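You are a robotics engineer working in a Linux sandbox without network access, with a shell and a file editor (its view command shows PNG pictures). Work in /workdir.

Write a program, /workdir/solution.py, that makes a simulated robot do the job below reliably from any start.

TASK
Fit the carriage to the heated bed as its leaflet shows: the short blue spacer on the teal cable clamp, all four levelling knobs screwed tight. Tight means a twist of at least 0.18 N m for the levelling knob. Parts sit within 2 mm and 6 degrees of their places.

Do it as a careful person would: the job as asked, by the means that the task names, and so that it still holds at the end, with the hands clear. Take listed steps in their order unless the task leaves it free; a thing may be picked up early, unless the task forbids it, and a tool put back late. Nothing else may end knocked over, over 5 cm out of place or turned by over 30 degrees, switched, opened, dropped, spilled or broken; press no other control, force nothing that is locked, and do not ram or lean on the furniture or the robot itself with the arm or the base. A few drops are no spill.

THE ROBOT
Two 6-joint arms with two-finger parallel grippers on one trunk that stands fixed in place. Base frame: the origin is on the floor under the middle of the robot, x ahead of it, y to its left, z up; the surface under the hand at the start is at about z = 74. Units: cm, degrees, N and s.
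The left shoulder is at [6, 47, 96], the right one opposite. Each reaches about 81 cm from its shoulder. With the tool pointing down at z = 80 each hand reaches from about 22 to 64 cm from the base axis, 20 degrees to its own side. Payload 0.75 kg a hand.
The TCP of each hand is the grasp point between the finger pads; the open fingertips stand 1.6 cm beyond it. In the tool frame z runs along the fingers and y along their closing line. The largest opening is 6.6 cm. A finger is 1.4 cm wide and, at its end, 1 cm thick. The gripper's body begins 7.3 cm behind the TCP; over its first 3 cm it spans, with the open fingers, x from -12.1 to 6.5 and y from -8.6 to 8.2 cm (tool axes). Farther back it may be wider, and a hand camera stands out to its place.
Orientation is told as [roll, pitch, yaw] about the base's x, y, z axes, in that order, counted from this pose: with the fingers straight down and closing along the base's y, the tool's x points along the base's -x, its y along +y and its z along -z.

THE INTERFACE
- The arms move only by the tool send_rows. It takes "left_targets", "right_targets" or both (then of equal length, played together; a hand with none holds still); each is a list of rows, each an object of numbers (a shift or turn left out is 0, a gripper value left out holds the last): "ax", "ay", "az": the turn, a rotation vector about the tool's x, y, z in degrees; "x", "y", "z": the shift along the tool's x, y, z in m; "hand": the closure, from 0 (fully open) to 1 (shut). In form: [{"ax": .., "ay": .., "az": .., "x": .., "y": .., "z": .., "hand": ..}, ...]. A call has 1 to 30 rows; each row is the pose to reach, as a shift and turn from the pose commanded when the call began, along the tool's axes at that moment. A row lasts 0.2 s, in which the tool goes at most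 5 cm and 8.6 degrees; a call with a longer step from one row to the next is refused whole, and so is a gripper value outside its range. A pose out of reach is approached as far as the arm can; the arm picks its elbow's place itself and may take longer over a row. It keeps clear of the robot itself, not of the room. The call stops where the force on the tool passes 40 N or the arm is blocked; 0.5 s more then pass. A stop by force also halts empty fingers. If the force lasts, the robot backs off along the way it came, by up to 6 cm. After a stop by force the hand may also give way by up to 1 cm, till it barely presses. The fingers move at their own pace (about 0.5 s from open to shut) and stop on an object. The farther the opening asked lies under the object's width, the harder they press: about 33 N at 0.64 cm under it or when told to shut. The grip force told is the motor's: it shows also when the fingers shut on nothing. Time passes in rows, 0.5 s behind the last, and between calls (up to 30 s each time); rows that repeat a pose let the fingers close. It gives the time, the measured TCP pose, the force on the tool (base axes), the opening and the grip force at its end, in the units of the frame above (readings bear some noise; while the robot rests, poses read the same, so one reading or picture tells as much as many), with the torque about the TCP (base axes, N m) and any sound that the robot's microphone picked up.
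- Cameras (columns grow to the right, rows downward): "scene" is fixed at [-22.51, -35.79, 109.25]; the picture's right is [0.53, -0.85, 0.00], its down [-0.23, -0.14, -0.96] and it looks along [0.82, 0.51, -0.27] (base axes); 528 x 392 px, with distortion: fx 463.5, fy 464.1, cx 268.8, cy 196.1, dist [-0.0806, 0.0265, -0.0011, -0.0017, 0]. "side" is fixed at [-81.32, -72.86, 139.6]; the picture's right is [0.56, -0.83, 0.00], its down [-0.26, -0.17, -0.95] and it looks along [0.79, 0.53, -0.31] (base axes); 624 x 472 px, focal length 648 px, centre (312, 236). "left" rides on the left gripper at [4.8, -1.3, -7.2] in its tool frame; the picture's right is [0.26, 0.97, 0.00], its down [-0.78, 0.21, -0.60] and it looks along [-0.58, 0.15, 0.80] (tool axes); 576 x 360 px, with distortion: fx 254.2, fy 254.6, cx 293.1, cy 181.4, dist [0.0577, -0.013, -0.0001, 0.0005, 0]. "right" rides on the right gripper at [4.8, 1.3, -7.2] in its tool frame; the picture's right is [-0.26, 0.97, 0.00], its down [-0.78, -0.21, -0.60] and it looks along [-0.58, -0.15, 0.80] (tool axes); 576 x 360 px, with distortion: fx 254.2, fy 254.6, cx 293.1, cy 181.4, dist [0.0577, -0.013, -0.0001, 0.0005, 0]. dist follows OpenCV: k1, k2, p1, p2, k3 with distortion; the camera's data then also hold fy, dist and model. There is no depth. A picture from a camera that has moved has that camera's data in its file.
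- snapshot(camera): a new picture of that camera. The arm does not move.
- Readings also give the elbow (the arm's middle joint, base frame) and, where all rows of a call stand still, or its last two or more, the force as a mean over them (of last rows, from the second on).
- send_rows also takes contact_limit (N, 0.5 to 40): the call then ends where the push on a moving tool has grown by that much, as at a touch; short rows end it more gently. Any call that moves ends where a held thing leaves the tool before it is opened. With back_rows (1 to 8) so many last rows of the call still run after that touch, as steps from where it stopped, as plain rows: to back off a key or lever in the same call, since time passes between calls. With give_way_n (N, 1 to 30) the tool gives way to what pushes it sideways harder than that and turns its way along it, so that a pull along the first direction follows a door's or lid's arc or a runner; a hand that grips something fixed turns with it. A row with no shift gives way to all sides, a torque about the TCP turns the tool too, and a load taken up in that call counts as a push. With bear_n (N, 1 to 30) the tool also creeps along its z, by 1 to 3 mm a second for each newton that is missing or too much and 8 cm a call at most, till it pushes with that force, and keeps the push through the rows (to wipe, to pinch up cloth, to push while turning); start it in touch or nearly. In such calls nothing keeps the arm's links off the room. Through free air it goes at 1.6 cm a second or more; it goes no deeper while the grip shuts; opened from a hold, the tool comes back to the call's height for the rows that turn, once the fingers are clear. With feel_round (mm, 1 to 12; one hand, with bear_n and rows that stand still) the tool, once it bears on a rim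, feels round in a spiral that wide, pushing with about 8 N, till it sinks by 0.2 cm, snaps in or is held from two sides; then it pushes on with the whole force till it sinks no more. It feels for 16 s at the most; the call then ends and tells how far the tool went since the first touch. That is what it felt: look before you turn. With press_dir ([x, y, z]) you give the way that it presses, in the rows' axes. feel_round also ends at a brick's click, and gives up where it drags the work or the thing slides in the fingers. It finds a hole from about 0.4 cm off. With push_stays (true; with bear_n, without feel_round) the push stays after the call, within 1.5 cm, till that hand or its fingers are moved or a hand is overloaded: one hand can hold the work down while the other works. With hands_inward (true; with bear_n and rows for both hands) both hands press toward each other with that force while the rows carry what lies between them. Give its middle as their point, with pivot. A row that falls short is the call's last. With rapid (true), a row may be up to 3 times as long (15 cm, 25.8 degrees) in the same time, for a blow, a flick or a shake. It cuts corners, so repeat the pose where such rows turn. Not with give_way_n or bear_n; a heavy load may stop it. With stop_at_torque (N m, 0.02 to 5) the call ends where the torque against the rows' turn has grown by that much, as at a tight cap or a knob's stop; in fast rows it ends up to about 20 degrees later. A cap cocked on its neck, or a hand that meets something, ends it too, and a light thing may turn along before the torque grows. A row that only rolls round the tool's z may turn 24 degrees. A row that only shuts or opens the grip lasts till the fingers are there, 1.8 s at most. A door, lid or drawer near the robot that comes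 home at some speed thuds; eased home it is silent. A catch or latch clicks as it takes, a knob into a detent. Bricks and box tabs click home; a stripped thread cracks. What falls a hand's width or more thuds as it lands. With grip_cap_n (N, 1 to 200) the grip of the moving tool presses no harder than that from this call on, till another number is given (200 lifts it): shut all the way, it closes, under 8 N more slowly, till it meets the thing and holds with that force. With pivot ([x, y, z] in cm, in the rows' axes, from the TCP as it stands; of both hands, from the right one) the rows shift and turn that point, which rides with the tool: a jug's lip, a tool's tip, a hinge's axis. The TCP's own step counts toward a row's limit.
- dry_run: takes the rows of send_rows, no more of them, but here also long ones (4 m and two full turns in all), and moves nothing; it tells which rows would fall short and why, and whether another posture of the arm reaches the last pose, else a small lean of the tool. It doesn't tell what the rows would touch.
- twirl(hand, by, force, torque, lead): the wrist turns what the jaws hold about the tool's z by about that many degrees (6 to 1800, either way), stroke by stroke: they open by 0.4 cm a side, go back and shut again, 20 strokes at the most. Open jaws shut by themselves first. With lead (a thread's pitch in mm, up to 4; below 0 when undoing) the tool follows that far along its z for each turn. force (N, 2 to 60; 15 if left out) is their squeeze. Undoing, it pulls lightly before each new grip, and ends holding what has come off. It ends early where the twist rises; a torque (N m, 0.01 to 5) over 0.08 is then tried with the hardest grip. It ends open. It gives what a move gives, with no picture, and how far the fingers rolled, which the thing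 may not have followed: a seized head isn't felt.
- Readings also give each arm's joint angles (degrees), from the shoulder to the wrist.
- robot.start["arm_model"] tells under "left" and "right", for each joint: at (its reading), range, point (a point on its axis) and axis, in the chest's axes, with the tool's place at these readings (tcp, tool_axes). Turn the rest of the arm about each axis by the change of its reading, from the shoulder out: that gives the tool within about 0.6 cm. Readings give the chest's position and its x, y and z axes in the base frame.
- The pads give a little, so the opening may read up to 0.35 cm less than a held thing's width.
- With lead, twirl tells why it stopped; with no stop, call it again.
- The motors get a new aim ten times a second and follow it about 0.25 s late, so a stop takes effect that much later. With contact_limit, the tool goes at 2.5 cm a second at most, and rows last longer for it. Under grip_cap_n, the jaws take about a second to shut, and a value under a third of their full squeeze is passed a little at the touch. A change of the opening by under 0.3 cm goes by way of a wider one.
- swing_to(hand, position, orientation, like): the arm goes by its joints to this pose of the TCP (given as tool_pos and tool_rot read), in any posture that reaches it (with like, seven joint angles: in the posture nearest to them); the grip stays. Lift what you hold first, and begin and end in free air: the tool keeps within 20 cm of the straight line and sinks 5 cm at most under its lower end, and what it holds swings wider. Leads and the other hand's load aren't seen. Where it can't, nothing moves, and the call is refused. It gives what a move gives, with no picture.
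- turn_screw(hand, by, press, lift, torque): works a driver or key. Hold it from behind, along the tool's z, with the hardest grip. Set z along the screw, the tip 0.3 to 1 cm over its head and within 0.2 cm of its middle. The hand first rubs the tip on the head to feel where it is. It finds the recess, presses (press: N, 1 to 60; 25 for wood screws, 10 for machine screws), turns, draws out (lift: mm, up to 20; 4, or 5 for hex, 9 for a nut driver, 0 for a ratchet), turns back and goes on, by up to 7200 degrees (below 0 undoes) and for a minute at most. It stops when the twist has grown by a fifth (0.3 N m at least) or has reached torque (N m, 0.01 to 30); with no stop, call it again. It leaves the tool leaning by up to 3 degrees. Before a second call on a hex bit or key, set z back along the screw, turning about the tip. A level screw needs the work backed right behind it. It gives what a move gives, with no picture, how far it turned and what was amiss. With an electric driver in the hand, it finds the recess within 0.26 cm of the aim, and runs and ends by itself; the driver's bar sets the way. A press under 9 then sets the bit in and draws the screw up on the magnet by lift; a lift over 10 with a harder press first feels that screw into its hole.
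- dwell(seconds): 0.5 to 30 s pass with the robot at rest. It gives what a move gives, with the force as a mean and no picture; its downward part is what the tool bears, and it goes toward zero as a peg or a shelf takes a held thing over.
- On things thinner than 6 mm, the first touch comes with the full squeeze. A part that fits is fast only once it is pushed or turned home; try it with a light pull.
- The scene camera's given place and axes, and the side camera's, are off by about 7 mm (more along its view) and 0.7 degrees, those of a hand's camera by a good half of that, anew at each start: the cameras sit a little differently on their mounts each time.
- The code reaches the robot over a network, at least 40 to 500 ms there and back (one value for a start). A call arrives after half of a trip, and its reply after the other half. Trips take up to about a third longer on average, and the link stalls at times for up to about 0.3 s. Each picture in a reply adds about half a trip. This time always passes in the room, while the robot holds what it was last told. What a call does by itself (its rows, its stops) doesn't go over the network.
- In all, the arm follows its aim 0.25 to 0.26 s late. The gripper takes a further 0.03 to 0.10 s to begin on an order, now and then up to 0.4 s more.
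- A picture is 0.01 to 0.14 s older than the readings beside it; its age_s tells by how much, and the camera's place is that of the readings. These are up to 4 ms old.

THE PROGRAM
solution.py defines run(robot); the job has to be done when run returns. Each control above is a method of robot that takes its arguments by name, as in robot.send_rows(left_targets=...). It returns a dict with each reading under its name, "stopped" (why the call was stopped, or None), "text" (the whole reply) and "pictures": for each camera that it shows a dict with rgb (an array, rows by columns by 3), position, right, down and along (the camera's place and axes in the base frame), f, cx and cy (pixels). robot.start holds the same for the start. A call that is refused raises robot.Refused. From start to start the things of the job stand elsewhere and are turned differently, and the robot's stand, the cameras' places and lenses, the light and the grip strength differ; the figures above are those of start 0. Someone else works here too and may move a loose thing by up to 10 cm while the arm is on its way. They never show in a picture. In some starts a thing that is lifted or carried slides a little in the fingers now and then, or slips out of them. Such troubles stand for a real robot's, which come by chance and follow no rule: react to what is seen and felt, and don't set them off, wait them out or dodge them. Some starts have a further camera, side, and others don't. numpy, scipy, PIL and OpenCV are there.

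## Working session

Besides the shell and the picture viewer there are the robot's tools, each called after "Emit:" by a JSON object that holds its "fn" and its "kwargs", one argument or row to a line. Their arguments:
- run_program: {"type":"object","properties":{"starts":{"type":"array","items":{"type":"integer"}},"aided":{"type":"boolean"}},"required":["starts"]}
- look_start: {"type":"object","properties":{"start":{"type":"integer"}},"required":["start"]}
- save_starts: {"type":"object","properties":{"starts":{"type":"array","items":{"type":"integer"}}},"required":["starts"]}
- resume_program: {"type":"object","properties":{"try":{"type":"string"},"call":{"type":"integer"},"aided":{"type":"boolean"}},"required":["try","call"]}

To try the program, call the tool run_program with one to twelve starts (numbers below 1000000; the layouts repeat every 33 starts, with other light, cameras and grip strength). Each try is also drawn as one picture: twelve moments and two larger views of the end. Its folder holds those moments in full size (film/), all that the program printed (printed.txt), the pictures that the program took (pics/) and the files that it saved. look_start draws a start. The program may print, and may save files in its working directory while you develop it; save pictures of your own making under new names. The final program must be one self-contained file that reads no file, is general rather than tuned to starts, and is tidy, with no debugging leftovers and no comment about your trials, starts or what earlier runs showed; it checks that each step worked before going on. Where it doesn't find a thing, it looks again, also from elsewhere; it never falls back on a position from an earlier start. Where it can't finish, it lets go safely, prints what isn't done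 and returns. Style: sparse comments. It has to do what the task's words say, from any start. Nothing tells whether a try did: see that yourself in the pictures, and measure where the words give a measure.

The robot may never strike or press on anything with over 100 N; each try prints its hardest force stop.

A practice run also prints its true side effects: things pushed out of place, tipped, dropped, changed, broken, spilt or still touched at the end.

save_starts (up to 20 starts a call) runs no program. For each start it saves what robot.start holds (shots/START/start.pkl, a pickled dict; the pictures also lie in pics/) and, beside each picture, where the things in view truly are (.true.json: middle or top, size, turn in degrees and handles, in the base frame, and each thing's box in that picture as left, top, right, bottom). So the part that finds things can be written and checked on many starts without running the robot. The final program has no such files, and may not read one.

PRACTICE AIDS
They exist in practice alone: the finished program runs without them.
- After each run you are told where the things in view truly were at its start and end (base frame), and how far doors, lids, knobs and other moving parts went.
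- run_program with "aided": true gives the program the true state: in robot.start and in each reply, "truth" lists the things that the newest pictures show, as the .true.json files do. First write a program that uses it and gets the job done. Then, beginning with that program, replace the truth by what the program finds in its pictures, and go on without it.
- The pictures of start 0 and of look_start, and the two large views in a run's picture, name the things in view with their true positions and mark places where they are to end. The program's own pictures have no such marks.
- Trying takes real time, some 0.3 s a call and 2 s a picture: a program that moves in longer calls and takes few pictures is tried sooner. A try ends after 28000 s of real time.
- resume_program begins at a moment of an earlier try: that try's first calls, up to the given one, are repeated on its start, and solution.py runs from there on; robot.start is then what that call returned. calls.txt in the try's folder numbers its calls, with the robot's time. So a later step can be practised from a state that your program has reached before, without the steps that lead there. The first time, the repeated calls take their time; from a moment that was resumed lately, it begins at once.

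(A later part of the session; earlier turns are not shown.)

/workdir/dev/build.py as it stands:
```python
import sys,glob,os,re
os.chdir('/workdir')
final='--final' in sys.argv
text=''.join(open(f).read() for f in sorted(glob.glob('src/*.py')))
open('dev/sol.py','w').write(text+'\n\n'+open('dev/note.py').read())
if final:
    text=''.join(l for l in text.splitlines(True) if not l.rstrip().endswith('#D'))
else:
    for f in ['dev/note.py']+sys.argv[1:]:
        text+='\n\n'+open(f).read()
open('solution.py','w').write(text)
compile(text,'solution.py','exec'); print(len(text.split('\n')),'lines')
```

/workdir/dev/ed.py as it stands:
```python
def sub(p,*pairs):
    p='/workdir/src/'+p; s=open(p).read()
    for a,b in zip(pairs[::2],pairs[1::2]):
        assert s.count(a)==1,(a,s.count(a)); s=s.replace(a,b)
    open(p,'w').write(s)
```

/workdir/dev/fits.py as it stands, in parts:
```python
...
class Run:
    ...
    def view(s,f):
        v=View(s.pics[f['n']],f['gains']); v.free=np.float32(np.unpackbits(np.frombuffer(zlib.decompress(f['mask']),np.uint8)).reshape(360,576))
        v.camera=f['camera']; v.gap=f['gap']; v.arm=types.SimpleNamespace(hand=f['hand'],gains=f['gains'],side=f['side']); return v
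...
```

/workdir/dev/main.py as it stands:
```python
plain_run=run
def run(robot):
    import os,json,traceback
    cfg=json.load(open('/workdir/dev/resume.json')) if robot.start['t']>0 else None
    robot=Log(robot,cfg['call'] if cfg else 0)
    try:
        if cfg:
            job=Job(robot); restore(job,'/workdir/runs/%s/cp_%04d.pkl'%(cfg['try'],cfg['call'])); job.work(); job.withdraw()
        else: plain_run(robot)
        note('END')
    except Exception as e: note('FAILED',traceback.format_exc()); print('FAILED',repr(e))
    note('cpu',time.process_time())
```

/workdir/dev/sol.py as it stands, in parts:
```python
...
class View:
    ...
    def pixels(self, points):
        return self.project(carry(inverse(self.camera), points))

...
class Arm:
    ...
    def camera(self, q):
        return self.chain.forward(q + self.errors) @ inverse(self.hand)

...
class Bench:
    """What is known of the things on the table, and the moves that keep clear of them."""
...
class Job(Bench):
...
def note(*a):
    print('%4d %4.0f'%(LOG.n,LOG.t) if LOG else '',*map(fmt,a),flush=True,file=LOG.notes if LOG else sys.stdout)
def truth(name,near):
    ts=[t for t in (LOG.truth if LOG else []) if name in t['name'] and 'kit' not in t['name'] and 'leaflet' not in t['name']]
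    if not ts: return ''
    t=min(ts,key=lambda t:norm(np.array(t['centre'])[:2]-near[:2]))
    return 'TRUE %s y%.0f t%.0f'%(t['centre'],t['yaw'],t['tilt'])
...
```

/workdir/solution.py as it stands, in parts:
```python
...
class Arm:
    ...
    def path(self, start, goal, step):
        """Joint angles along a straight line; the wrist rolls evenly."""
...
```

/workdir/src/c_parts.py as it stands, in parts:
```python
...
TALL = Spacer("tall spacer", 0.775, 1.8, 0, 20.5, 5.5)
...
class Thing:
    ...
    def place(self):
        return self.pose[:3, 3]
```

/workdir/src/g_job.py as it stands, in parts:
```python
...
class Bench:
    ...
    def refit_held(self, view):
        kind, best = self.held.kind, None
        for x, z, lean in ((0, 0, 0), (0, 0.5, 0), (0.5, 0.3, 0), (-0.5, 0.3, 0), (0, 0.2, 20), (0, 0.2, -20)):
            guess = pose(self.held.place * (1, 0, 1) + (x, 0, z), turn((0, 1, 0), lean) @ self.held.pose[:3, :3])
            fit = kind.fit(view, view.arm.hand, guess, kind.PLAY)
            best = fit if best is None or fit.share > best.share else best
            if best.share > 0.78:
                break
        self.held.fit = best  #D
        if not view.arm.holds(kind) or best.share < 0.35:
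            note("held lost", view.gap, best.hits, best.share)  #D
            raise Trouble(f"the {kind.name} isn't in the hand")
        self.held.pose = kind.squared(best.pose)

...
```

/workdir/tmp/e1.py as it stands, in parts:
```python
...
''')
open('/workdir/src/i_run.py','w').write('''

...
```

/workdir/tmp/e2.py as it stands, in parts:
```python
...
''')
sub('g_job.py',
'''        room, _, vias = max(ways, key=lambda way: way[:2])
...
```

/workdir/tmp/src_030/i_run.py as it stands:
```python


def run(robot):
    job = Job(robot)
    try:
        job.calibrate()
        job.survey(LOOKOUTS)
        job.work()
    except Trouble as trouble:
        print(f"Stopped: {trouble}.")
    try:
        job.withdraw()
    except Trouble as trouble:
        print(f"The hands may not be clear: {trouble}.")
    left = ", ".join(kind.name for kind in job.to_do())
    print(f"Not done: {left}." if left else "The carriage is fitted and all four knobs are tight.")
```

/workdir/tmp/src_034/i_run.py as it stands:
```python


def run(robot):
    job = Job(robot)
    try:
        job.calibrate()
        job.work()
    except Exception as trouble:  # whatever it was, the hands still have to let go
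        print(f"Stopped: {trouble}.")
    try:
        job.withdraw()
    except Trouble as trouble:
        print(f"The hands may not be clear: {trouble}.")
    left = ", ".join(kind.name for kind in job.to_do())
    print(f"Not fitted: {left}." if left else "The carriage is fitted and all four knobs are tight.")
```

Emit:
{"fn": "resume_program", "kwargs": {
  "try": "052_start5063",
  "call": 140,
  "aided": true
}}

```text
start 5063: the program ran to its end; ended at 331 s after 36 calls; force stops 0; side effects: none; picture: runs/054_start5063/film.png
truly, at the start (base frame, cm): tall spacer middle [47.7, 35.5, 75.7], turned -57.0 degrees; tall spacer middle [36.6, 17.0, 75.7], turned -56.0 degrees; tall spacer middle [53.6, 37.0, 75.7], turned 172.0 degrees; short spacer middle [52.1, 17.4, 75.4], turned 12.0 degrees; bed carriage middle [46.8, -15.1, 76.9], turned 89.0 degrees; levelling knob middle [58.6, 24.0, 75.5], turned 12.0 degrees; levelling knob middle [38.1, 33.0, 75.5], turned 113.0 degrees; levelling knob middle [63.8, 34.9, 75.5], turned 91.0 degrees; levelling knob middle [32.4, 26.3, 75.3], turned -54.0 degrees; heated bed middle [46.9, 5.5, 76.5], turned -90.0 degrees; heated bed kit board middle [49.0, 5.5, 74.9], turned -90.0 degrees
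truly, at the end (base frame, cm): tall spacer middle [40.4, -1.6, 76.2], turned -31.0 degrees; tall spacer middle [40.6, 12.8, 76.2], turned 122.0 degrees; tall spacer middle [52.5, -1.7, 76.2], turned 167.0 degrees; short spacer middle [52.5, 12.8, 76.5], turned 101.0 degrees; bed carriage middle [46.8, -15.1, 76.9], turned 89.0 degrees; levelling knob middle [58.6, 24.0, 75.5], turned 12.0 degrees; levelling knob middle [38.1, 33.0, 75.5], turned 113.0 degrees; levelling knob middle [63.8, 34.9, 75.5], turned 91.0 degrees; levelling knob middle [32.3, 26.3, 75.3], turned -54.0 degrees; heated bed middle [46.9, 5.6, 76.5], turned -90.0 degrees; heated bed kit board middle [49.0, 5.5, 74.9], turned -90.0 degrees
```

```bash
cd /workdir; cut -c1-220 runs/054_start5063/notes.txt | tail -16
```

```text
 149  273 at [-0.02  0.04  0.07] F[-0.6, 1.8, 2.4] T[0.12, 0.11, -0.08] gap3.17 
 152  276 picked <[0.41 0.   1.31] z[-0.18  0.   -0.98] y180> <[0.07 0.03 1.96] z[-0.17  0.   -0.99] y180> 26 0.84 F[-0.1, -0.2, -5.3] T[-0.12, -0.16, 0.09] gap1.46 
 152  276 destination 2.00 <[6.   7.2  3.45] z[0. 0. 1.] y0> 0
 157  288    offset [-0.18  0.13  0.02] 0.22  held [0.08 0.01 1.95] 7.72 25 0.83 bed 141 0.97 F [-8.   7.   1.1] TRUE [52.1, 12.9, 79.4] y102 t11 TRUE [46.8, 5.6, 76.5] y-90 t0
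 159  292    offset [ 0.03 -0.13  0.72] 0.14  held [0.12 0.   1.85] 9.06 24 0.80 bed 152 0.94 F [ 3.5 -1.5  3.5] TRUE [52.2, 12.6, 79.9] y102 t2 TRUE [46.8, 5.6, 76.5] y-90 t0
 161  295    offset [-0.02 -0.01  0.26] 0.02  held [0.09 0.02 1.92] 9.86 25 0.81 bed 153 0.97 F [-2.1  1.8  3.5] TRUE [52.1, 12.7, 79.5] y102 t1 TRUE [46.8, 5.6, 76.5] y-90 t0
 161  295    offset [-0.02 -0.01  0.26] 0.02  held [0.09 0.02 1.92] 9.86 25 0.81 bed 153 0.97 F [-2.1  1.8  3.5] TRUE [52.1, 12.7, 79.5] y102 t1 TRUE [46.8, 5.6, 76.5] y-90 t0
 163  298    offset [ 0.13 -0.08 -0.59] 0.15  held [0.06 0.03 2.01] 10.35 24 0.77 bed 148 0.98 F [ 2.2 -0.6  9.1] TRUE [52.2, 12.7, 78.8] y102 t1 TRUE [46.8, 5.6, 76.5] y-90 t0
 163  298    offset [ 0.13 -0.08 -0.59] 0.15  held [0.06 0.03 2.01] 10.35 24 0.77 bed 148 0.98 F [ 2.2 -0.6  9.1] TRUE [52.2, 12.7, 78.8] y102 t1 TRUE [46.8, 5.6, 76.5] y-90 t0
 165  301    offset [ 0.12 -0.15 -0.46] 0.19  held [0.12 0.01 1.86] 9.67 23 0.77 bed 150 0.98 F [-3.2  2.  17.5] TRUE [52.3, 12.6, 78.7] y102 t1 TRUE [46.8, 5.6, 76.5] y-90 t0
 166  319 STOPPED F[2.1, -2.2, 3.7] T[0.12, 0.09, -0.02] gap1.46 ['the left tool went since the first touch: [0.27, 0.23, -2.22]', 'stopped in row 3 (left hand): it sank and bears again, or is held from two sides; the co
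 167  319    offset [ 0.42 -0.01 -2.63] 0.42  held [0.15 0.02 1.8 ] 8.94 13 0.42 bed 116 0.97 F [ 2.1 -2.2  3.7] TRUE [52.6, 12.8, 76.5] y101 t2 TRUE [46.9, 5.6, 76.5] y-90 t0
 168  320 reset [ 0.01 -0.02  0.1  -0.08 -0.15  0.07] F[-1.0, 0.3, 7.6] T[0.06, 0.1, 0.09] gap1.46 
 172  324 confirm True short spacer [-0.    0.01  0.05] 0.39 42 0.68 TRUE [52.5, 12.8, 76.5] y101 t0 TRUE [46.9, 5.6, 76.5] y-90 t0
 176  331 END
 176  331 cpu 3.89
```

```bash
cd /workdir; grep -H "held lost" runs/*/notes.txt | cut -c1-120 | tail -40; for d in runs/0[345][0-9]_*; do [ -f $d/notes.txt ] && grep -h "offset" $d/notes.txt; done | python3 -c "
import sys,re,numpy as np
s=[float(m.group(1)) for l in sys.stdin for m in [re.search(r' (\d\.\d\d) bed ',l)] if m]
s=np.array(s); print(len(s),[(t,int((s<t).sum())) for t in (0.38,0.4,0.45,0.5,0.55,0.6)])"
```

```text
runs/020_start1/notes.txt: 108  262 held lost 1.43 9 0.21
runs/020_start1/notes.txt: 127  305 held lost 1.45 8 0.20
runs/020_start1/notes.txt: 146  348 held lost 1.43 10 0.22
2013 [(0.38, 0), (0.4, 1), (0.45, 4), (0.5, 11), (0.55, 16), (0.6, 32)]
```

```bash
cd /workdir; python3 - <<'E'
import sys; sys.path.insert(0,'dev')
from ed import sub
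sub('g_job.py','best.share < 0.35','best.share < 0.3')
E
python3 dev/build.py --final; cp solution.py tmp/final_055.py; rm -rf tmp/src_055; cp -r src tmp/src_055; python3 tmp/unused.py; awk 'length>120' solution.py | wc -l; grep -n "note(\|truth\|#D\|checkpoint\|open(" solution.py; python3 -m pyflakes solution.py 2>&1 | head
```

```text
2027 lines
never read: [('run', 2013), ('__init__', 130), ('_', 427)]
undefined: []
side_test 581 {'outside'}
measure 373 {'reach'}
grip 471 {'lean'}
1
python3.13: No module named pyflakes
```

```bash
cd /workdir; awk 'length>120{print FILENAME": "FNR": "$0}' solution.py; sed -n 370,380p solution.py; sed -n 468,476p solution.py; sed -n 578,590p solution.py
```

```text
solution.py: 2026:     print(f"Not done, or not seen to be done: {left}." if left else "The carriage is fitted and all four knobs are tight.")
class Traces(Edges):
    """The heater's bright tracks, measured by the phase of their pattern."""

    def measure(self, view, T, reach):
        phase = np.linspace(-2 * np.pi, 2 * np.pi, 24, endpoint=False) + np.pi / 12
        step = self.out[:, None] * (phase * TRACE_PITCH / (2 * np.pi))[:, None]
        line = view.project(carry(T, self.points[:, None] + step))
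        seen = view.sees(line).all(1) & (norm(line[:, 0] - line[:, -1]) > 13)
        points, out = self.points[seen], self.out[seen]
        strip = points[:, None] + step[seen]
        grey = sum(sample(view.rgb, view.project(carry(T, strip + s * self.along[seen][:, None]))).mean(-1)
        radius = self.radius + 0.3 * norm(T[:2, 2])
        return [block(pose(T[:3, 3]), (0, 0), (0, 0), self.rise(T[:3, 2]), radius)]

    def grip(self, lean, tilt):
        """Where the part's middle is to lie in the frame of a tool that is `tilt` off the vertical."""
        depth = (self.height / 2 - 0.27 - 0.65 * np.sin(tilt * DEG)) / np.cos(tilt * DEG)
        return np.array([TIP_X, 0, TIP - min(depth, 0.6)])

    def settled(self, T):
    return plain * np.maximum(ramp((ro - bo) - (ri - bi), 0.015, 0.04), darker(outside, inside))


def side_test(inside, outside):
    return ramp(inside.sum(-1), 100, 160)


def block_test(inside, outside):
    return darker(inside, outside) * ramp(inside.sum(-1), 380, 300)


def carriage_cover(margin):
    def covered(p):
```

```bash
cd /workdir; python3 - <<'E'
import sys; sys.path.insert(0,'dev')
from ed import sub
sub('i_run.py','Not done, or not seen to be done: ','Not seen to be fitted: ')
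E
python3 dev/build.py --final; cp solution.py tmp/final_055.py; rm -rf tmp/src_055; cp -r src tmp/src_055; awk 'length>120' solution.py | wc -l; tail -16 solution.py
```

```text
2027 lines
0


def run(robot):
    job = Job(robot)
    try:
        job.calibrate()
        job.work()
        job.check_over()
    except Exception as trouble:  # whatever it was, the hands still have to let go
        print(f"Stopped: {trouble}.")
    try:
        job.withdraw()
    except Trouble as trouble:
        print(f"The hands may not be clear: {trouble}.")
    left = ", ".join(kind.name for kind in job.to_do())
    print(f"Not seen to be fitted: {left}." if left else "The carriage is fitted and all four knobs are tight.")
```

Emit:
{"fn": "run_program", "kwargs": {
  "starts": [6006,6009,6012,6015,6018,6021,6024,6027,6030,6033,6036,6007]
}}

```text
start 6006: the program ran to its end; ended at 1442 s after 691 calls; force stops 0; side effects: none; picture: runs/055_start6006/film.png
truly, at the start (base frame, cm): tall spacer middle [64.5, 18.8, 75.7], turned 18.0 degrees; tall spacer middle [59.0, 7.3, 75.7], turned 90.0 degrees; tall spacer middle [52.0, 18.9, 75.7], turned 91.0 degrees; short spacer middle [55.0, 29.6, 75.4], turned -34.0 degrees; bed carriage middle [40.6, -15.4, 76.7], turned 117.0 degrees; levelling knob middle [48.8, 38.3, 75.5], turned 53.0 degrees; levelling knob middle [57.0, 35.1, 75.5], turned -138.0 degrees; levelling knob middle [70.0, 32.5, 74.8], turned -86.0 degrees; levelling knob middle [36.2, 35.1, 75.5], turned -125.0 degrees; heated bed middle [46.9, 5.5, 76.5], turned -90.0 degrees; heated bed kit board middle [49.0, 5.5, 74.9], turned -90.0 degrees
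truly, at the end (base frame, cm): tall spacer middle [52.5, -1.7, 76.2], turned -3.0 degrees; tall spacer middle [40.5, -1.5, 76.2], turned 10.0 degrees; tall spacer middle [40.7, 13.0, 76.2], turned -70.0 degrees; short spacer middle [52.7, 12.8, 76.5], turned -117.0 degrees; bed carriage middle [46.6, 5.6, 78.2], turned 89.0 degrees; levelling knob middle [52.7, 12.8, 78.2], turned 173.0 degrees; levelling knob middle [40.5, -1.5, 78.2], turned 3.0 degrees; levelling knob middle [52.5, -1.6, 78.2], turned -141.0 degrees; levelling knob middle [40.7, 12.9, 78.2], turned 23.0 degrees; heated bed middle [47.0, 5.6, 76.5], turned -91.0 degrees; heated bed kit board middle [49.2, 5.4, 74.9], turned -90.0 degrees
The carriage is fitted and all four knobs are tight.

start 6009: the program ran to its end; ended at 1535 s after 716 calls; force stops 0; side effects: none; picture: runs/055_start6009/film.png
truly, at the start (base frame, cm): tall spacer middle [43.5, 26.0, 75.7], turned 142.0 degrees; tall spacer middle [56.5, 6.3, 75.7], turned 132.0 degrees; tall spacer middle [56.5, -1.4, 75.7], turned -109.0 degrees; short spacer middle [52.0, 31.3, 75.4], turned 50.0 degrees; bed carriage middle [35.0, -18.4, 76.6], turned -115.0 degrees; levelling knob middle [59.7, 28.6, 75.5], turned -76.0 degrees; levelling knob middle [27.1, 22.6, 74.9], turned -120.0 degrees; levelling knob middle [54.6, 22.4, 75.5], turned 168.0 degrees; levelling knob middle [33.5, 22.2, 75.5], turned -11.0 degrees; heated bed middle [41.9, 5.5, 76.5], turned -90.0 degrees; heated bed kit board middle [44.0, 5.5, 74.9], turned -90.0 degrees
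truly, at the end (base frame, cm): tall spacer middle [36.0, 13.2, 76.2], turned -30.0 degrees; tall spacer middle [35.7, -1.2, 76.2], turned 46.0 degrees; tall spacer middle [47.6, -1.5, 76.2], turned -154.0 degrees; short spacer middle [47.9, 12.9, 76.5], turned -164.0 degrees; bed carriage middle [41.8, 5.8, 78.2], turned 89.0 degrees; levelling knob middle [47.7, -1.5, 78.2], turned -136.0 degrees; levelling knob middle [36.0, 13.2, 78.2], turned 71.0 degrees; levelling knob middle [35.7, -1.2, 78.2], turned -49.0 degrees; levelling knob middle [48.0, 12.9, 78.2], turned 103.0 degrees; heated bed middle [42.2, 5.8, 76.5], turned -91.0 degrees; heated bed kit board middle [44.2, 5.4, 74.9], turned -90.0 degrees
Trying again: the tall spacer is no longer there.
The carriage is fitted and all four knobs are tight.

start 6012: the program ran to its end; ended at 1501 s after 699 calls; force stops 0; side effects: none; picture: runs/055_start6012/film.png
truly, at the start (base frame, cm): tall spacer middle [41.1, 23.7, 75.7], turned 60.0 degrees; tall spacer middle [36.6, 27.4, 75.7], turned 8.0 degrees; tall spacer middle [29.2, 7.6, 75.7], turned -162.0 degrees; short spacer middle [39.2, 35.7, 75.4], turned 83.0 degrees; bed carriage middle [50.8, -22.7, 76.6], turned 6.0 degrees; levelling knob middle [56.4, 5.2, 75.5], turned 70.0 degrees; levelling knob middle [58.6, 18.2, 75.5], turned -150.0 degrees; levelling knob middle [43.0, 30.7, 75.5], turned -23.0 degrees; levelling knob middle [60.8, 26.6, 75.2], turned -5.0 degrees; heated bed middle [41.9, 5.5, 76.5], turned -90.0 degrees; heated bed kit board middle [44.0, 5.5, 74.9], turned -90.0 degrees; heated bed leaflet middle [75.8, -3.4, 87.3], turned -87.0 degrees
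truly, at the end (base frame, cm): tall spacer middle [35.6, -1.4, 76.2], turned -151.0 degrees; tall spacer middle [47.5, -1.7, 76.2], turned -128.0 degrees; tall spacer middle [35.9, 13.0, 76.2], turned 5.0 degrees; short spacer middle [47.8, 12.7, 76.5], turned -129.0 degrees; bed carriage middle [41.7, 5.6, 78.2], turned -91.0 degrees; levelling knob middle [47.6, -1.7, 78.2], turned 103.0 degrees; levelling knob middle [35.6, -1.4, 78.2], turned 115.0 degrees; levelling knob middle [47.9, 12.7, 78.2], turned 74.0 degrees; levelling knob middle [35.9, 13.0, 78.2], turned -105.0 degrees; heated bed middle [42.1, 5.6, 76.5], turned -91.0 degrees; heated bed kit board middle [44.1, 5.4, 74.9], turned -90.0 degrees
The carriage is fitted and all four knobs are tight.

start 6015: the program ran to its end; ended at 1504 s after 697 calls; force stops 0; side effects: none; picture: runs/055_start6015/film.png
truly, at the start (base frame, cm): tall spacer middle [34.7, 11.7, 75.7], turned 169.0 degrees; tall spacer middle [54.4, 5.5, 75.7], turned 27.0 degrees; tall spacer middle [52.2, 18.6, 75.7], turned -179.0 degrees; bed carriage middle [40.6, -24.7, 76.8], turned 21.0 degrees; levelling knob middle [55.2, 31.4, 75.5], turned 31.0 degrees; levelling knob middle [46.8, 25.8, 75.5], turned -92.0 degrees; levelling knob middle [36.6, 33.3, 75.5], turned 127.0 degrees; levelling knob middle [67.2, 26.9, 74.8], turned -172.0 degrees; heated bed middle [41.9, 0.5, 76.5], turned -90.0 degrees; heated bed kit board middle [44.0, 0.5, 74.9], turned -90.0 degrees
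truly, at the end (base frame, cm): tall spacer middle [47.9, -7.3, 76.2], turned -29.0 degrees; tall spacer middle [35.9, -7.6, 76.2], turned 52.0 degrees; short spacer middle [47.4, 7.1, 76.5], turned 14.0 degrees; bed carriage middle [41.6, -0.3, 78.2], turned -88.0 degrees; levelling knob middle [35.9, -7.7, 78.2], turned 72.0 degrees; levelling knob middle [35.5, 6.7, 78.2], turned 52.0 degrees; levelling knob middle [47.5, 7.1, 78.2], turned -130.0 degrees; levelling knob middle [47.9, -7.3, 78.2], turned -113.0 degrees; heated bed middle [42.1, -0.3, 76.5], turned -88.0 degrees; heated bed kit board middle [44.2, 0.5, 74.9], turned -90.0 degrees
Trying again: the tall spacer is no longer there.
The carriage is fitted and all four knobs are tight.

start 6018: the program ran to its end; ended at 1551 s after 695 calls; force stops 0; side effects: none; picture: runs/055_start6018/film.png
truly, at the start (base frame, cm): tall spacer middle [61.8, 8.4, 74.9], turned -14.0 degrees; tall spacer middle [48.6, 32.6, 75.7], turned 146.0 degrees; tall spacer middle [39.4, 19.0, 75.7], turned 159.0 degrees; short spacer middle [54.4, 33.5, 75.4], turned -38.0 degrees; bed carriage middle [39.6, -23.1, 76.9], turned 29.0 degrees; levelling knob middle [27.2, 8.4, 75.2], turned -90.0 degrees; levelling knob middle [28.5, -1.9, 75.5], turned 29.0 degrees; levelling knob middle [32.3, 30.4, 75.5], turned -26.0 degrees; levelling knob middle [56.1, 25.0, 75.5], turned 109.0 degrees; heated bed middle [41.9, 0.5, 76.5], turned -90.0 degrees; heated bed kit board middle [44.0, 0.5, 74.9], turned -90.0 degrees
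truly, at the end (base frame, cm): tall spacer middle [47.3, -7.9, 76.2], turned -56.0 degrees; tall spacer middle [35.3, -7.9, 76.2], turned 92.0 degrees; tall spacer middle [35.2, 6.5, 76.2], turned -9.0 degrees; short spacer middle [47.2, 6.5, 76.5], turned -123.0 degrees; bed carriage middle [41.2, -0.7, 78.2], turned -90.0 degrees; levelling knob middle [35.2, 6.5, 78.2], turned -173.0 degrees; levelling knob middle [35.2, -7.9, 78.2], turned -157.0 degrees; levelling knob middle [47.2, 6.5, 78.2], turned 91.0 degrees; levelling knob middle [47.2, -7.9, 78.2], turned 120.0 degrees; heated bed middle [41.6, -0.7, 76.5], turned -90.0 degrees; heated bed kit board middle [44.2, 0.5, 74.9], turned -90.0 degrees
The carriage is fitted and all four knobs are tight.

start 6021: the program ran to its end; ended at 1475 s after 713 calls; force stops 0; side effects: none; picture: runs/055_start6021/film.png
truly, at the start (base frame, cm): tall spacer middle [29.2, 0.6, 75.7], turned -18.0 degrees; tall spacer middle [32.1, 33.0, 75.7], turned -176.0 degrees; tall spacer middle [28.2, 11.3, 75.7], turned 7.0 degrees; short spacer middle [39.2, 23.9, 75.4], turned -50.0 degrees; bed carriage middle [43.6, -25.3, 76.3], turned 179.0 degrees; levelling knob middle [59.9, 3.5, 75.5], turned -105.0 degrees; levelling knob middle [33.1, 39.2, 75.5], turned 134.0 degrees; levelling knob middle [58.5, 10.3, 75.5], turned 25.0 degrees; levelling knob middle [53.8, 31.6, 75.5], turned -155.0 degrees; heated bed middle [41.9, 5.5, 76.5], turned -90.0 degrees; heated bed kit board middle [44.0, 5.5, 74.9], turned -90.0 degrees
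truly, at the end (base frame, cm): tall spacer middle [36.1, 13.2, 76.2], turned 91.0 degrees; tall spacer middle [48.0, -1.4, 76.2], turned 109.0 degrees; tall spacer middle [36.0, -1.2, 76.2], turned -74.0 degrees; bed carriage middle [42.0, 5.8, 78.2], turned 89.0 degrees; levelling knob middle [48.0, -1.4, 78.2], turned 54.0 degrees; levelling knob middle [36.1, 13.2, 78.2], turned -81.0 degrees; levelling knob middle [36.0, -1.2, 78.2], turned -126.0 degrees; levelling knob middle [48.1, 13.0, 78.2], turned -58.0 degrees; heated bed middle [42.4, 5.9, 76.5], turned -91.0 degrees; heated bed kit board middle [44.2, 5.4, 74.9], turned -90.0 degrees
The carriage is fitted and all four knobs are tight.

start 6024: the program ran to its end; ended at 1515 s after 735 calls; force stops 0; side effects: none; picture: runs/055_start6024/film.png
truly, at the start (base frame, cm): tall spacer middle [52.5, 29.7, 75.7], turned -167.0 degrees; tall spacer middle [66.2, 27.1, 74.9], turned -129.0 degrees; tall spacer middle [30.9, 24.3, 74.9], turned 71.0 degrees; short spacer middle [40.6, 21.4, 75.4], turned -66.0 degrees; bed carriage middle [45.8, -29.5, 76.4], turned 32.0 degrees; levelling knob middle [34.9, 16.8, 75.5], turned 27.0 degrees; levelling knob middle [47.2, 31.1, 75.5], turned 177.0 degrees; levelling knob middle [46.8, 19.8, 75.5], turned 39.0 degrees; levelling knob middle [60.4, 5.7, 75.5], turned -126.0 degrees; heated bed middle [46.9, 0.5, 76.5], turned -90.0 degrees; heated bed kit board middle [49.0, 0.5, 74.9], turned -90.0 degrees
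truly, at the end (base frame, cm): tall spacer middle [40.3, -6.8, 76.2], turned -139.0 degrees; tall spacer middle [52.3, -7.1, 76.2], turned 91.0 degrees; tall spacer middle [40.6, 7.6, 76.2], turned 150.0 degrees; short spacer middle [52.6, 7.3, 76.5], turned -169.0 degrees; bed carriage middle [46.4, 0.2, 78.2], turned -91.0 degrees; levelling knob middle [40.6, 7.6, 78.2], turned 178.0 degrees; levelling knob middle [40.3, -6.8, 78.2], turned -97.0 degrees; levelling knob middle [52.6, 7.3, 78.2], turned 139.0 degrees; levelling knob middle [52.3, -7.1, 78.2], turned -165.0 degrees; heated bed middle [46.9, 0.2, 76.5], turned -91.0 degrees; heated bed kit board middle [49.2, 0.5, 74.9], turned -90.0 degrees
Trying again: the tall spacer is no longer there.
Trying again: the tall spacer is no longer there.
The carriage is fitted and all four knobs are tight.

start 6027: the program ran to its end; ended at 1534 s after 713 calls; force stops 0; side effects: none; picture: runs/055_start6027/film.png
truly, at the start (base frame, cm): tall spacer middle [56.7, -5.2, 75.7], turned -166.0 degrees; tall spacer middle [53.2, 18.4, 75.7], turned 38.0 degrees; tall spacer middle [25.8, 8.7, 74.8], turned -83.0 degrees; short spacer middle [33.5, 13.5, 75.4], turned -71.0 degrees; bed carriage middle [50.1, -20.0, 76.9], turned 161.0 degrees; levelling knob middle [47.7, 13.8, 75.5], turned -55.0 degrees; levelling knob middle [54.6, 29.8, 75.5], turned 136.0 degrees; levelling knob middle [44.9, 23.4, 75.5], turned 59.0 degrees; levelling knob middle [30.6, 22.9, 75.5], turned 90.0 degrees; heated bed middle [41.9, 0.5, 76.5], turned -90.0 degrees; heated bed kit board middle [44.0, 0.5, 74.9], turned -90.0 degrees; heated bed leaflet middle [76.8, 10.3, 87.3], turned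 -88.0 degrees
truly, at the end (base frame, cm): tall spacer middle [48.5, -7.2, 76.2], turned 132.0 degrees; tall spacer middle [36.5, -7.4, 76.2], turned -8.0 degrees; tall spacer middle [36.2, 7.0, 76.2], turned -144.0 degrees; short spacer middle [48.2, 7.2, 76.5], turned -121.0 degrees; bed carriage middle [42.3, -0.1, 78.2], turned 91.0 degrees; levelling knob middle [36.2, 7.0, 78.2], turned 94.0 degrees; levelling knob middle [48.5, -7.1, 78.2], turned 118.0 degrees; levelling knob middle [36.5, -7.4, 78.2], turned 163.0 degrees; levelling knob middle [48.2, 7.3, 78.2], turned -168.0 degrees; heated bed middle [42.8, -0.1, 76.5], turned -89.0 degrees; heated bed kit board middle [44.2, 0.4, 74.9], turned -90.0 degrees
The carriage is fitted and all four knobs are tight.

start 6030: the program ran to its end; ended at 1402 s after 654 calls; force stops 0; side effects: none; picture: runs/055_start6030/film.png
truly, at the start (base frame, cm): tall spacer middle [52.6, 27.3, 75.7], turned 38.0 degrees; tall spacer middle [61.5, 33.3, 74.9], turned -161.0 degrees; tall spacer middle [56.3, 22.8, 75.7], turned 76.0 degrees; short spacer middle [59.1, 13.4, 75.4], turned -68.0 degrees; bed carriage middle [43.5, -21.5, 76.2], turned -102.0 degrees; levelling knob middle [43.9, 42.4, 75.5], turned -171.0 degrees; levelling knob middle [31.6, 38.7, 75.5], turned -32.0 degrees; levelling knob middle [54.6, 36.0, 75.5], turned 88.0 degrees; levelling knob middle [54.8, 13.2, 75.5], turned -178.0 degrees; heated bed middle [41.9, 10.5, 76.5], turned -90.0 degrees; heated bed kit board middle [44.0, 10.5, 74.9], turned -90.0 degrees
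truly, at the end (base frame, cm): tall spacer middle [36.0, 3.0, 76.2], turned 13.0 degrees; tall spacer middle [48.0, 3.3, 76.2], turned 141.0 degrees; tall spacer middle [35.6, 17.4, 76.2], turned 52.0 degrees; short spacer middle [47.6, 17.7, 76.5], turned -9.0 degrees; bed carriage middle [41.8, 10.4, 78.2], turned 91.0 degrees; levelling knob middle [36.0, 3.0, 78.2], turned -30.0 degrees; levelling knob middle [47.6, 17.7, 78.2], turned 60.0 degrees; levelling knob middle [35.6, 17.4, 78.2], turned -125.0 degrees; levelling knob middle [47.9, 3.3, 78.2], turned 176.0 degrees; heated bed middle [42.2, 10.4, 76.5], turned -89.0 degrees; heated bed kit board middle [44.2, 10.3, 74.9], turned -90.0 degrees
The carriage is fitted and all four knobs are tight.

start 6033: the program ran to its end; ended at 1507 s after 721 calls; force stops 0; side effects: none; picture: runs/055_start6033/film.png
truly, at the start (base frame, cm): tall spacer middle [62.0, 24.8, 74.9], turned -51.0 degrees; tall spacer middle [61.9, 10.7, 74.9], turned 38.0 degrees; tall spacer middle [55.8, 27.1, 75.7], turned 126.0 degrees; short spacer middle [26.5, 22.4, 74.8], turned -86.0 degrees; bed carriage middle [45.4, -24.5, 76.9], turned 94.0 degrees; levelling knob middle [35.9, 25.9, 75.5], turned -90.0 degrees; levelling knob middle [47.7, 29.5, 75.5], turned -35.0 degrees; levelling knob middle [57.5, -5.1, 75.5], turned 121.0 degrees; levelling knob middle [27.2, 32.6, 75.2], turned 87.0 degrees; heated bed middle [41.9, 0.5, 76.5], turned -90.0 degrees; heated bed kit board middle [44.0, 0.5, 74.9], turned -90.0 degrees
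truly, at the end (base frame, cm): tall spacer middle [34.5, -7.1, 76.2], turned -129.0 degrees; tall spacer middle [46.5, -7.0, 76.2], turned -5.0 degrees; tall spacer middle [34.3, 7.3, 76.2], turned -33.0 degrees; short spacer middle [46.3, 7.4, 76.5], turned -83.0 degrees; bed carriage middle [40.3, 0.1, 78.2], turned -89.0 degrees; levelling knob middle [34.3, 7.3, 78.2], turned 48.0 degrees; levelling knob middle [34.5, -7.1, 78.2], turned 62.0 degrees; levelling knob middle [46.5, -7.0, 78.2], turned -56.0 degrees; levelling knob middle [46.3, 7.4, 78.2], turned 163.0 degrees; heated bed middle [40.8, 0.1, 76.5], turned -89.0 degrees; heated bed kit board middle [44.2, 0.5, 74.9], turned -90.0 degrees
The carriage is fitted and all four knobs are tight.

start 6036: the program ran to its end; ended at 1783 s after 737 calls; force stops 0; side effects: none; picture: runs/055_start6036/film.png
truly, at the start (base frame, cm): tall spacer middle [55.2, -4.6, 75.7], turned -150.0 degrees; tall spacer middle [47.1, 23.6, 75.7], turned 2.0 degrees; tall spacer middle [58.6, 2.8, 75.7], turned -93.0 degrees; short spacer middle [55.5, 7.2, 75.4], turned -10.0 degrees; bed carriage middle [44.5, -21.0, 76.7], turned 136.0 degrees; levelling knob middle [27.2, 0.3, 75.2], turned -132.0 degrees; levelling knob middle [52.3, 36.1, 75.5], turned -62.0 degrees; levelling knob middle [45.7, 18.8, 75.5], turned 25.0 degrees; levelling knob middle [42.1, 32.4, 75.5], turned -104.0 degrees; heated bed middle [41.9, 5.5, 76.5], turned -90.0 degrees; heated bed kit board middle [44.0, 5.5, 74.9], turned -90.0 degrees
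truly, at the end (base frame, cm): tall spacer middle [36.0, -1.6, 76.2], turned 50.0 degrees; tall spacer middle [36.3, 12.9, 76.2], turned -159.0 degrees; tall spacer middle [48.1, -1.8, 76.2], turned -109.0 degrees; short spacer middle [48.3, 12.6, 76.5], turned 61.0 degrees; bed carriage middle [42.2, 5.6, 78.2], turned -91.0 degrees; levelling knob middle [48.3, 12.6, 78.2], turned 123.0 degrees; levelling knob middle [48.1, -1.8, 78.2], turned -38.0 degrees; levelling knob middle [36.3, 12.8, 78.2], turned 172.0 degrees; levelling knob middle [36.1, -1.6, 78.2], turned 35.0 degrees; heated bed middle [42.6, 5.5, 76.5], turned -91.0 degrees; heated bed kit board middle [44.2, 5.4, 74.9], turned -90.0 degrees
Trying again: the tall spacer is no longer there.
Trying again: the tall spacer is no longer there.
The carriage is fitted and all four knobs are tight.

start 6007: the program ran to its end; ended at 1649 s after 732 calls; force stops 0; side effects: none; picture: runs/055_start6007/film.png
truly, at the start (base frame, cm): tall spacer middle [26.1, 26.7, 74.8], turned -89.0 degrees; tall spacer middle [53.7, -2.4, 75.7], turned -128.0 degrees; tall spacer middle [57.1, -5.4, 75.7], turned -86.0 degrees; short spacer middle [50.6, 23.9, 75.4], turned -66.0 degrees; bed carriage middle [42.6, -30.8, 76.3], turned 157.0 degrees; levelling knob middle [40.7, 17.6, 75.5], turned -63.0 degrees; levelling knob middle [42.8, 30.6, 75.5], turned 179.0 degrees; levelling knob middle [27.0, 17.7, 74.9], turned -167.0 degrees; levelling knob middle [58.4, 5.6, 75.5], turned 16.0 degrees; heated bed middle [41.9, 0.5, 76.5], turned -90.0 degrees; heated bed kit board middle [44.0, 0.5, 74.9], turned -90.0 degrees
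truly, at the end (base frame, cm): tall spacer middle [36.3, 7.1, 76.2], turned 66.0 degrees; tall spacer middle [48.5, -7.1, 76.2], turned 169.0 degrees; tall spacer middle [36.6, -7.3, 76.2], turned 157.0 degrees; short spacer middle [48.4, 7.3, 76.5], turned -145.0 degrees; bed carriage middle [42.4, -0.1, 78.2], turned -89.0 degrees; levelling knob middle [48.4, 7.2, 78.2], turned 22.0 degrees; levelling knob middle [36.6, -7.3, 78.2], turned -93.0 degrees; levelling knob middle [36.4, 7.1, 78.2], turned 28.0 degrees; levelling knob middle [48.6, -7.1, 78.2], turned 114.0 degrees; heated bed middle [42.9, 0.0, 76.5], turned -89.0 degrees; heated bed kit board middle [44.2, 0.5, 74.9], turned -90.0 degrees
The carriage is fitted and all four knobs are tight.
```

View /workdir/runs/055_start6015/film.png

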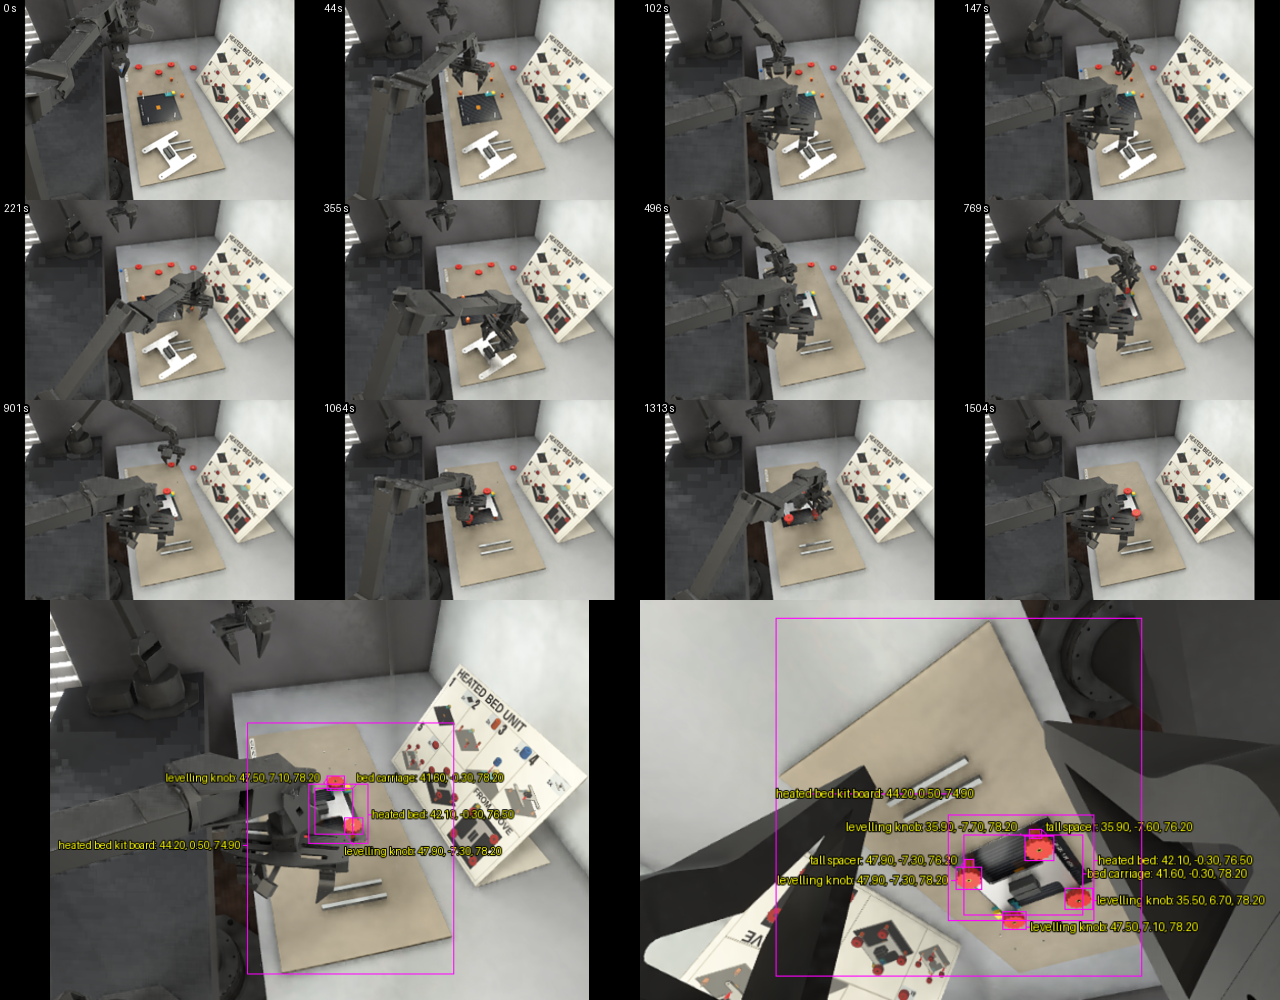

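View /workdir/runs/055_start6021/film.png

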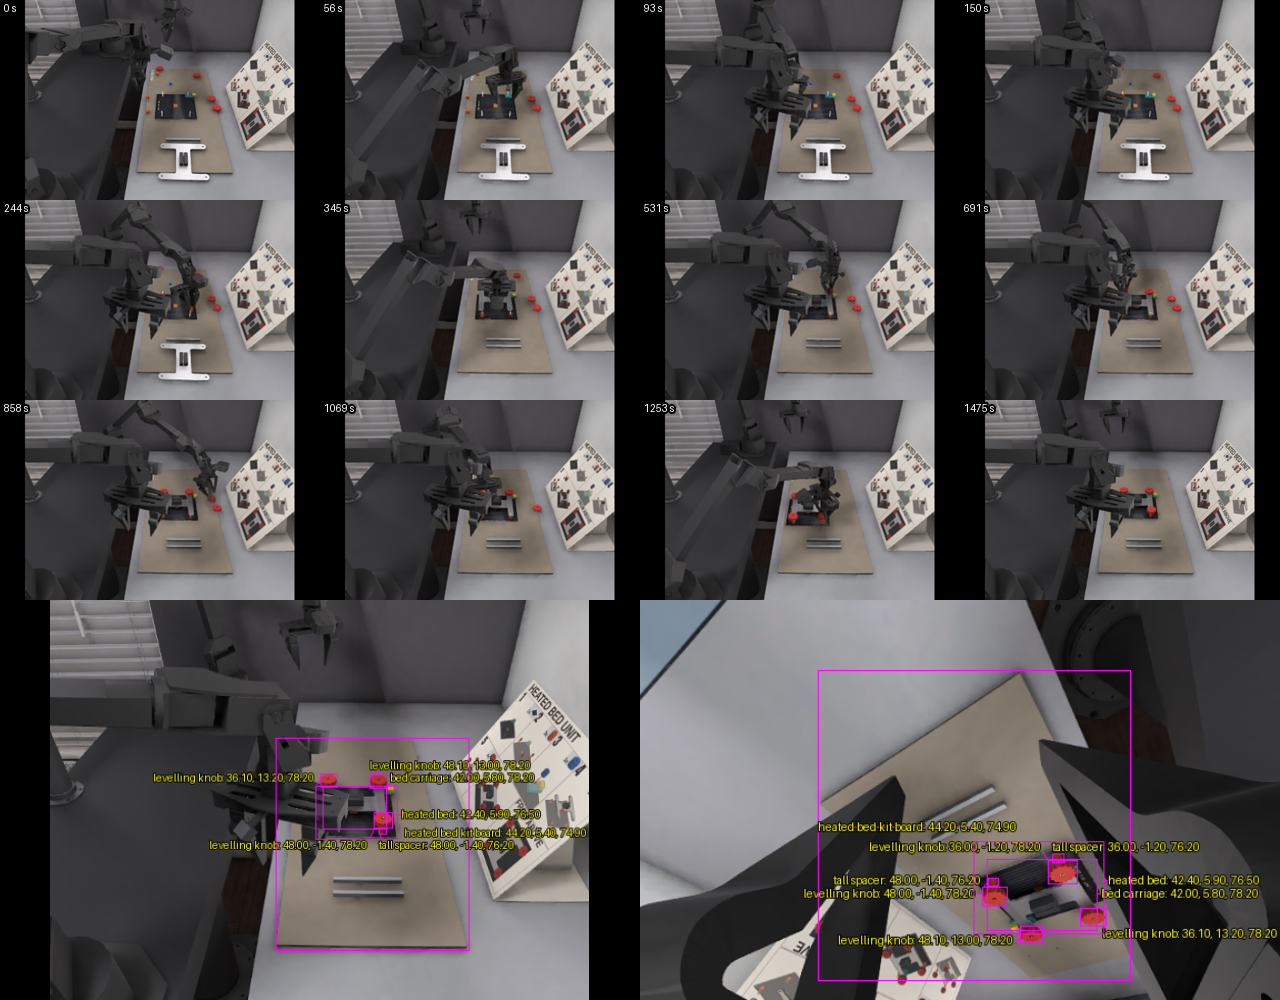

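```bash
cd /workdir; for s in 6015 6021; do ls runs/055_start$s/pics/*.png | wc -l; ls runs/055_start$s/pics | grep png | tr '\n' ' ' | cut -c1-900; echo; grep -c snapshot runs/055_start$s/calls.txt; done; grep -n "" runs/052_start5054/notes.txt | sed -n 63,80p | cut -c1-200; grep -B6 "no longer" runs/052_start5063/notes.txt | cut -c1-200;  grep -B6 TROUBLE runs/052_start5017/notes.txt | cut -c1-200
```

```text
158
000_left.png 000_right.png 000_scene.png 000_side.png 006_left.png 008_left.png 011_left.png 013_left.png 016_left.png 018_left.png 021_left.png 025_right.png 027_right.png 030_right.png 032_right.png 035_right.png 037_right.png 040_right.png 042_right.png 045_right.png 047_right.png 051_left.png 053_left.png 056_left.png 059_left.png 061_left.png 064_left.png 068_left.png 072_left.png 077_left.png 082_left.png 085_left.png 087_left.png 089_left.png 092_left.png 096_left.png 099_left.png 102_left.png 107_left.png 112_left.png 117_left.png 119_left.png 121_left.png 123_left.png 128_left.png 130_left.png 133_left.png 138_left.png 142_right.png 144_right.png 147_right.png 153_right.png 157_right.png 159_right.png 161_right.png 163_right.png 166_right.png 168_right.png 170_right.png 172_right.png 177_right.png 181_left.png 183_left.png 188_left.png 192_left.png 197_left.png 199_left.png 201_

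154
164
000_left.png 000_right.png 000_scene.png 000_side.png 006_left.png 008_left.png 011_left.png 013_left.png 016_left.png 018_left.png 021_left.png 025_right.png 027_right.png 030_right.png 032_right.png 035_right.png 037_right.png 040_right.png 042_right.png 045_right.png 047_right.png 051_left.png 054_left.png 056_left.png 059_left.png 061_left.png 064_left.png 068_left.png 072_left.png 077_left.png 081_left.png 084_left.png 086_left.png 088_left.png 093_left.png 097_left.png 101_left.png 106_left.png 112_left.png 116_left.png 118_left.png 121_left.png 123_left.png 125_left.png 128_left.png 133_left.png 137_left.png 140_left.png 144_left.png 148_left.png 152_left.png 154_left.png 156_left.png 159_left.png 161_left.png 163_left.png 165_left.png 171_left.png 173_left.png 176_left.png 180_left.png 184_left.png 189_left.png 191_left.png 193_left.png 195_left.png 198_left.png 200_left.png 204_

160
63: 123  242 confirm True tall spacer [-0.02  0.04  0.14] 0.85 54 0.77 TRUE [35.5, -1.8, 76.2] y12 t0 TRUE [41.9, 5.4, 76.5] y-90 t0
64: 123  242 CHECKPOINT tall spacer
65: 129  256 TROUBLE the tall spacer is no longer there
66: 134  264 CHECKPOINT tall spacer
67: 140  278 TROUBLE the tall spacer is no longer there
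68: 145  286 CHECKPOINT tall spacer
69: 160  309   loose short spacer [ 4.13 29.87  0.26] 14.33
70: 160  309   loose levelling knob [-13.07  15.88   0.22] 13.43
71: 160  309   loose levelling knob [-3.56 32.3   0.18] 24.32
72: 160  309   loose levelling knob [22.11 27.97  0.26] 27.37
73: 160  309   loose levelling knob [14.36  4.87  0.2 ] 22.25
74: 160  309   loose carriage [ -7.55 -24.51   1.52] 99
75: 160  309   loose tall spacer [ 12.22 -23.77   0.27] 23.39
76: 165  318 inspect tall spacer <[ 53.35 -17.85  75.71] z[-0.01 -0.01  1.  ] y0> [0.88 0.52 0.43 0.43 0.44 0.49 0.41] TRUE [53.6, -18.1, 75.7] y-172 t0
77: 165  318 plan tall spacer 4.30 right <[0.39 0.   1.15] z[-0.31  0.   -0.95] y149>
78: 168  325 hover tall spacer [ 0.   -0.02 -0.05] 63 0.90 lean 18.00 right
79: 169  330 at [ 0.07 -0.29  0.34] F[-1.2, -1.5, 5.5] T[-0.07, 0.17, -0.11] gap3.08 
80: 170  334 at [0.02 0.05 0.07] F[1.8, 2.1, 3.2] T[-0.14, 0.18, -0.11] gap3.09 
  49   84   loose levelling knob [12.35 18.58  0.13] 26.83
  49   84   loose short spacer [ 5.6  11.89  0.2 ] 18.76
  49   84   loose tall spacer [-17.73  -1.8    0.2 ] 29.31
  49   84   loose carriage [ -0.03 -20.7    1.74] 99
  49   84   loose levelling knob [17.77 29.34  0.14] 29.01
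  49   84 CHECKPOINT tall spacer
  54   95 TROUBLE the tall spacer is no longer there
  90  174    offset [-0.01 -0.    0.34] 0.01  held [0.41 0.01 0.89] -3.78 27 0.84 bed 113 0.94 F [0.3 0.  2.7] TRUE [35.6, 7.8, 79.2] y106 t175 TRUE [41.9, 0.5, 76.5] y-90 t0
  92  176    offset [-0.03 -0.09 -0.78] 0.09  held [ 0.39 -0.    0.93] -2.37 25 0.78 bed 90 0.94 F [ 1.2 -2.   2.6] TRUE [35.5, 7.7, 78.1] y106 t174 TRUE [41.9, 0.5, 76.5] y-90 t0
  92  176    offset [-0.03 -0.09 -0.78] 0.09  held [ 0.39 -0.    0.93] -2.37 25 0.78 bed 90 0.94 F [ 1.2 -2.   2.6] TRUE [35.5, 7.7, 78.1] y106 t174 TRUE [41.9, 0.5, 76.5] y-90 t0
  94  179    offset [-0.   -0.12 -1.24] 0.12  held [ 0.36 -0.02  0.97] -2.19 28 0.85 bed 82 0.94 F [-0.4  0.4  7.1] TRUE [35.5, 7.7, 77.7] y106 t174 TRUE [41.9, 0.5, 76.5] y-90 t0
  98  183 confirm True tall spacer [-0.06 -0.08  0.2 ] 0.08 59 0.84 TRUE [35.5, 7.7, 76.2] y106 t180 TRUE [41.9, 0.5, 76.5] y-90 t0
  98  183 CHECKPOINT tall spacer
 105  200 TROUBLE the tall spacer is no longer there
```

```bash
cd /workdir; cat > dev/ghost.py <<'E'
plain_notice=Bench.notice
def notice(job,view):
    before=list(job.loose); plain_notice(job,view)
    for t in job.loose:
        if t not in before and t.kind is TALL: note('NEW',t.place-job.home[:3,3],view.pixels(t.place[None])[0],float(t.range),truth('tall spacer',t.place),view.arm.side, view.camera[:3,3])
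    for t in before:
        if t not in job.loose and t.kind is TALL: note('GONE',t.place-job.home[:3,3],view.pixels(t.place[None])[0],float(t.range),truth('tall spacer',t.place),view.arm.side)
Bench.notice=notice
Job.to_do=(lambda plain: lambda job:[k for k in plain(job) if k in (TALL,)])(Job.to_do)
Job.check_over=lambda job:None
E
python3 dev/build.py dev/ghost.py dev/main.py; sed -n '/^def tint/,/^class /p;' src/*.py | head -80; grep -n "def spots" -A32 src/c_parts.py
```

```text
2156 lines
62:    def spots(self, view, locate):
63-        """Places of the patches with this part's colour and about its size; `locate` maps pixels to places."""
64-        mask = np.uint8(self.tint(view.smooth) * view.free > 0.5)
65-        _, _, stats, centres = cv2.connectedComponentsWithStats(mask)
66-        if len(centres) < 2:
67-            return []
68-        points = locate(centres[1:])
69-        depth = carry(inverse(view.camera), points)[:, 2]
70-        size = stats[1:, 4] * (depth / view.focal[0]) ** 2 / (self.radius * (2 * self.radius + self.height))
71-        return list(points[(size > 0.4) & (size < 2.4) & (stats[1:, 4] > 12)])
72-
73-    def outer_test(self, inside, outside):
74-        return self.tint(inside) * (1 - self.tint(outside))
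75-
76-    def face_test(self, inside, outside):
77-        return self.tint(inside) * np.maximum(1 - self.tint(outside), darker(outside, inside))
78-
79-    def bore_test(self, inside, outside):
80-        return self.tint(inside) * darker(outside, inside)
81-
82-    def model(self, eye, reach):
83-        top = np.copysign(self.height / 2, eye[2])
84-        rim, foot = (circle(z * UP, self.radius, self.outer_test, 36) for z in (top, -top))
85-        edges = [rim.only(facing(rim, eye) != (abs(eye[2]) > abs(top))), foot.only(facing(foot, eye))]
86-        if abs(eye[2]) > 0.5 * norm(eye) and reach < 5:
87-            edges.append(circle(top * UP, 0.26, self.bore_test, 16, inward=True))
88-        aside = np.arccos(min(1, self.radius / max(norm(eye[:2]), 1e-6))) / DEG
89-        outs = [level(heading(eye) + s * aside) for s in (-1, 1) if aside > 65]
90-        return edges + [segment(self.radius * o + top * UP, self.radius * o - top * UP, o, self.outer_test, 0.2)
91-                        for o in outs]
92-
93-    def fit(self, view, frame, guess, doubt):
94-        return Fit(view, frame, self.model, guess, doubt, (12, 8, 5, 3, 2, 2))
```

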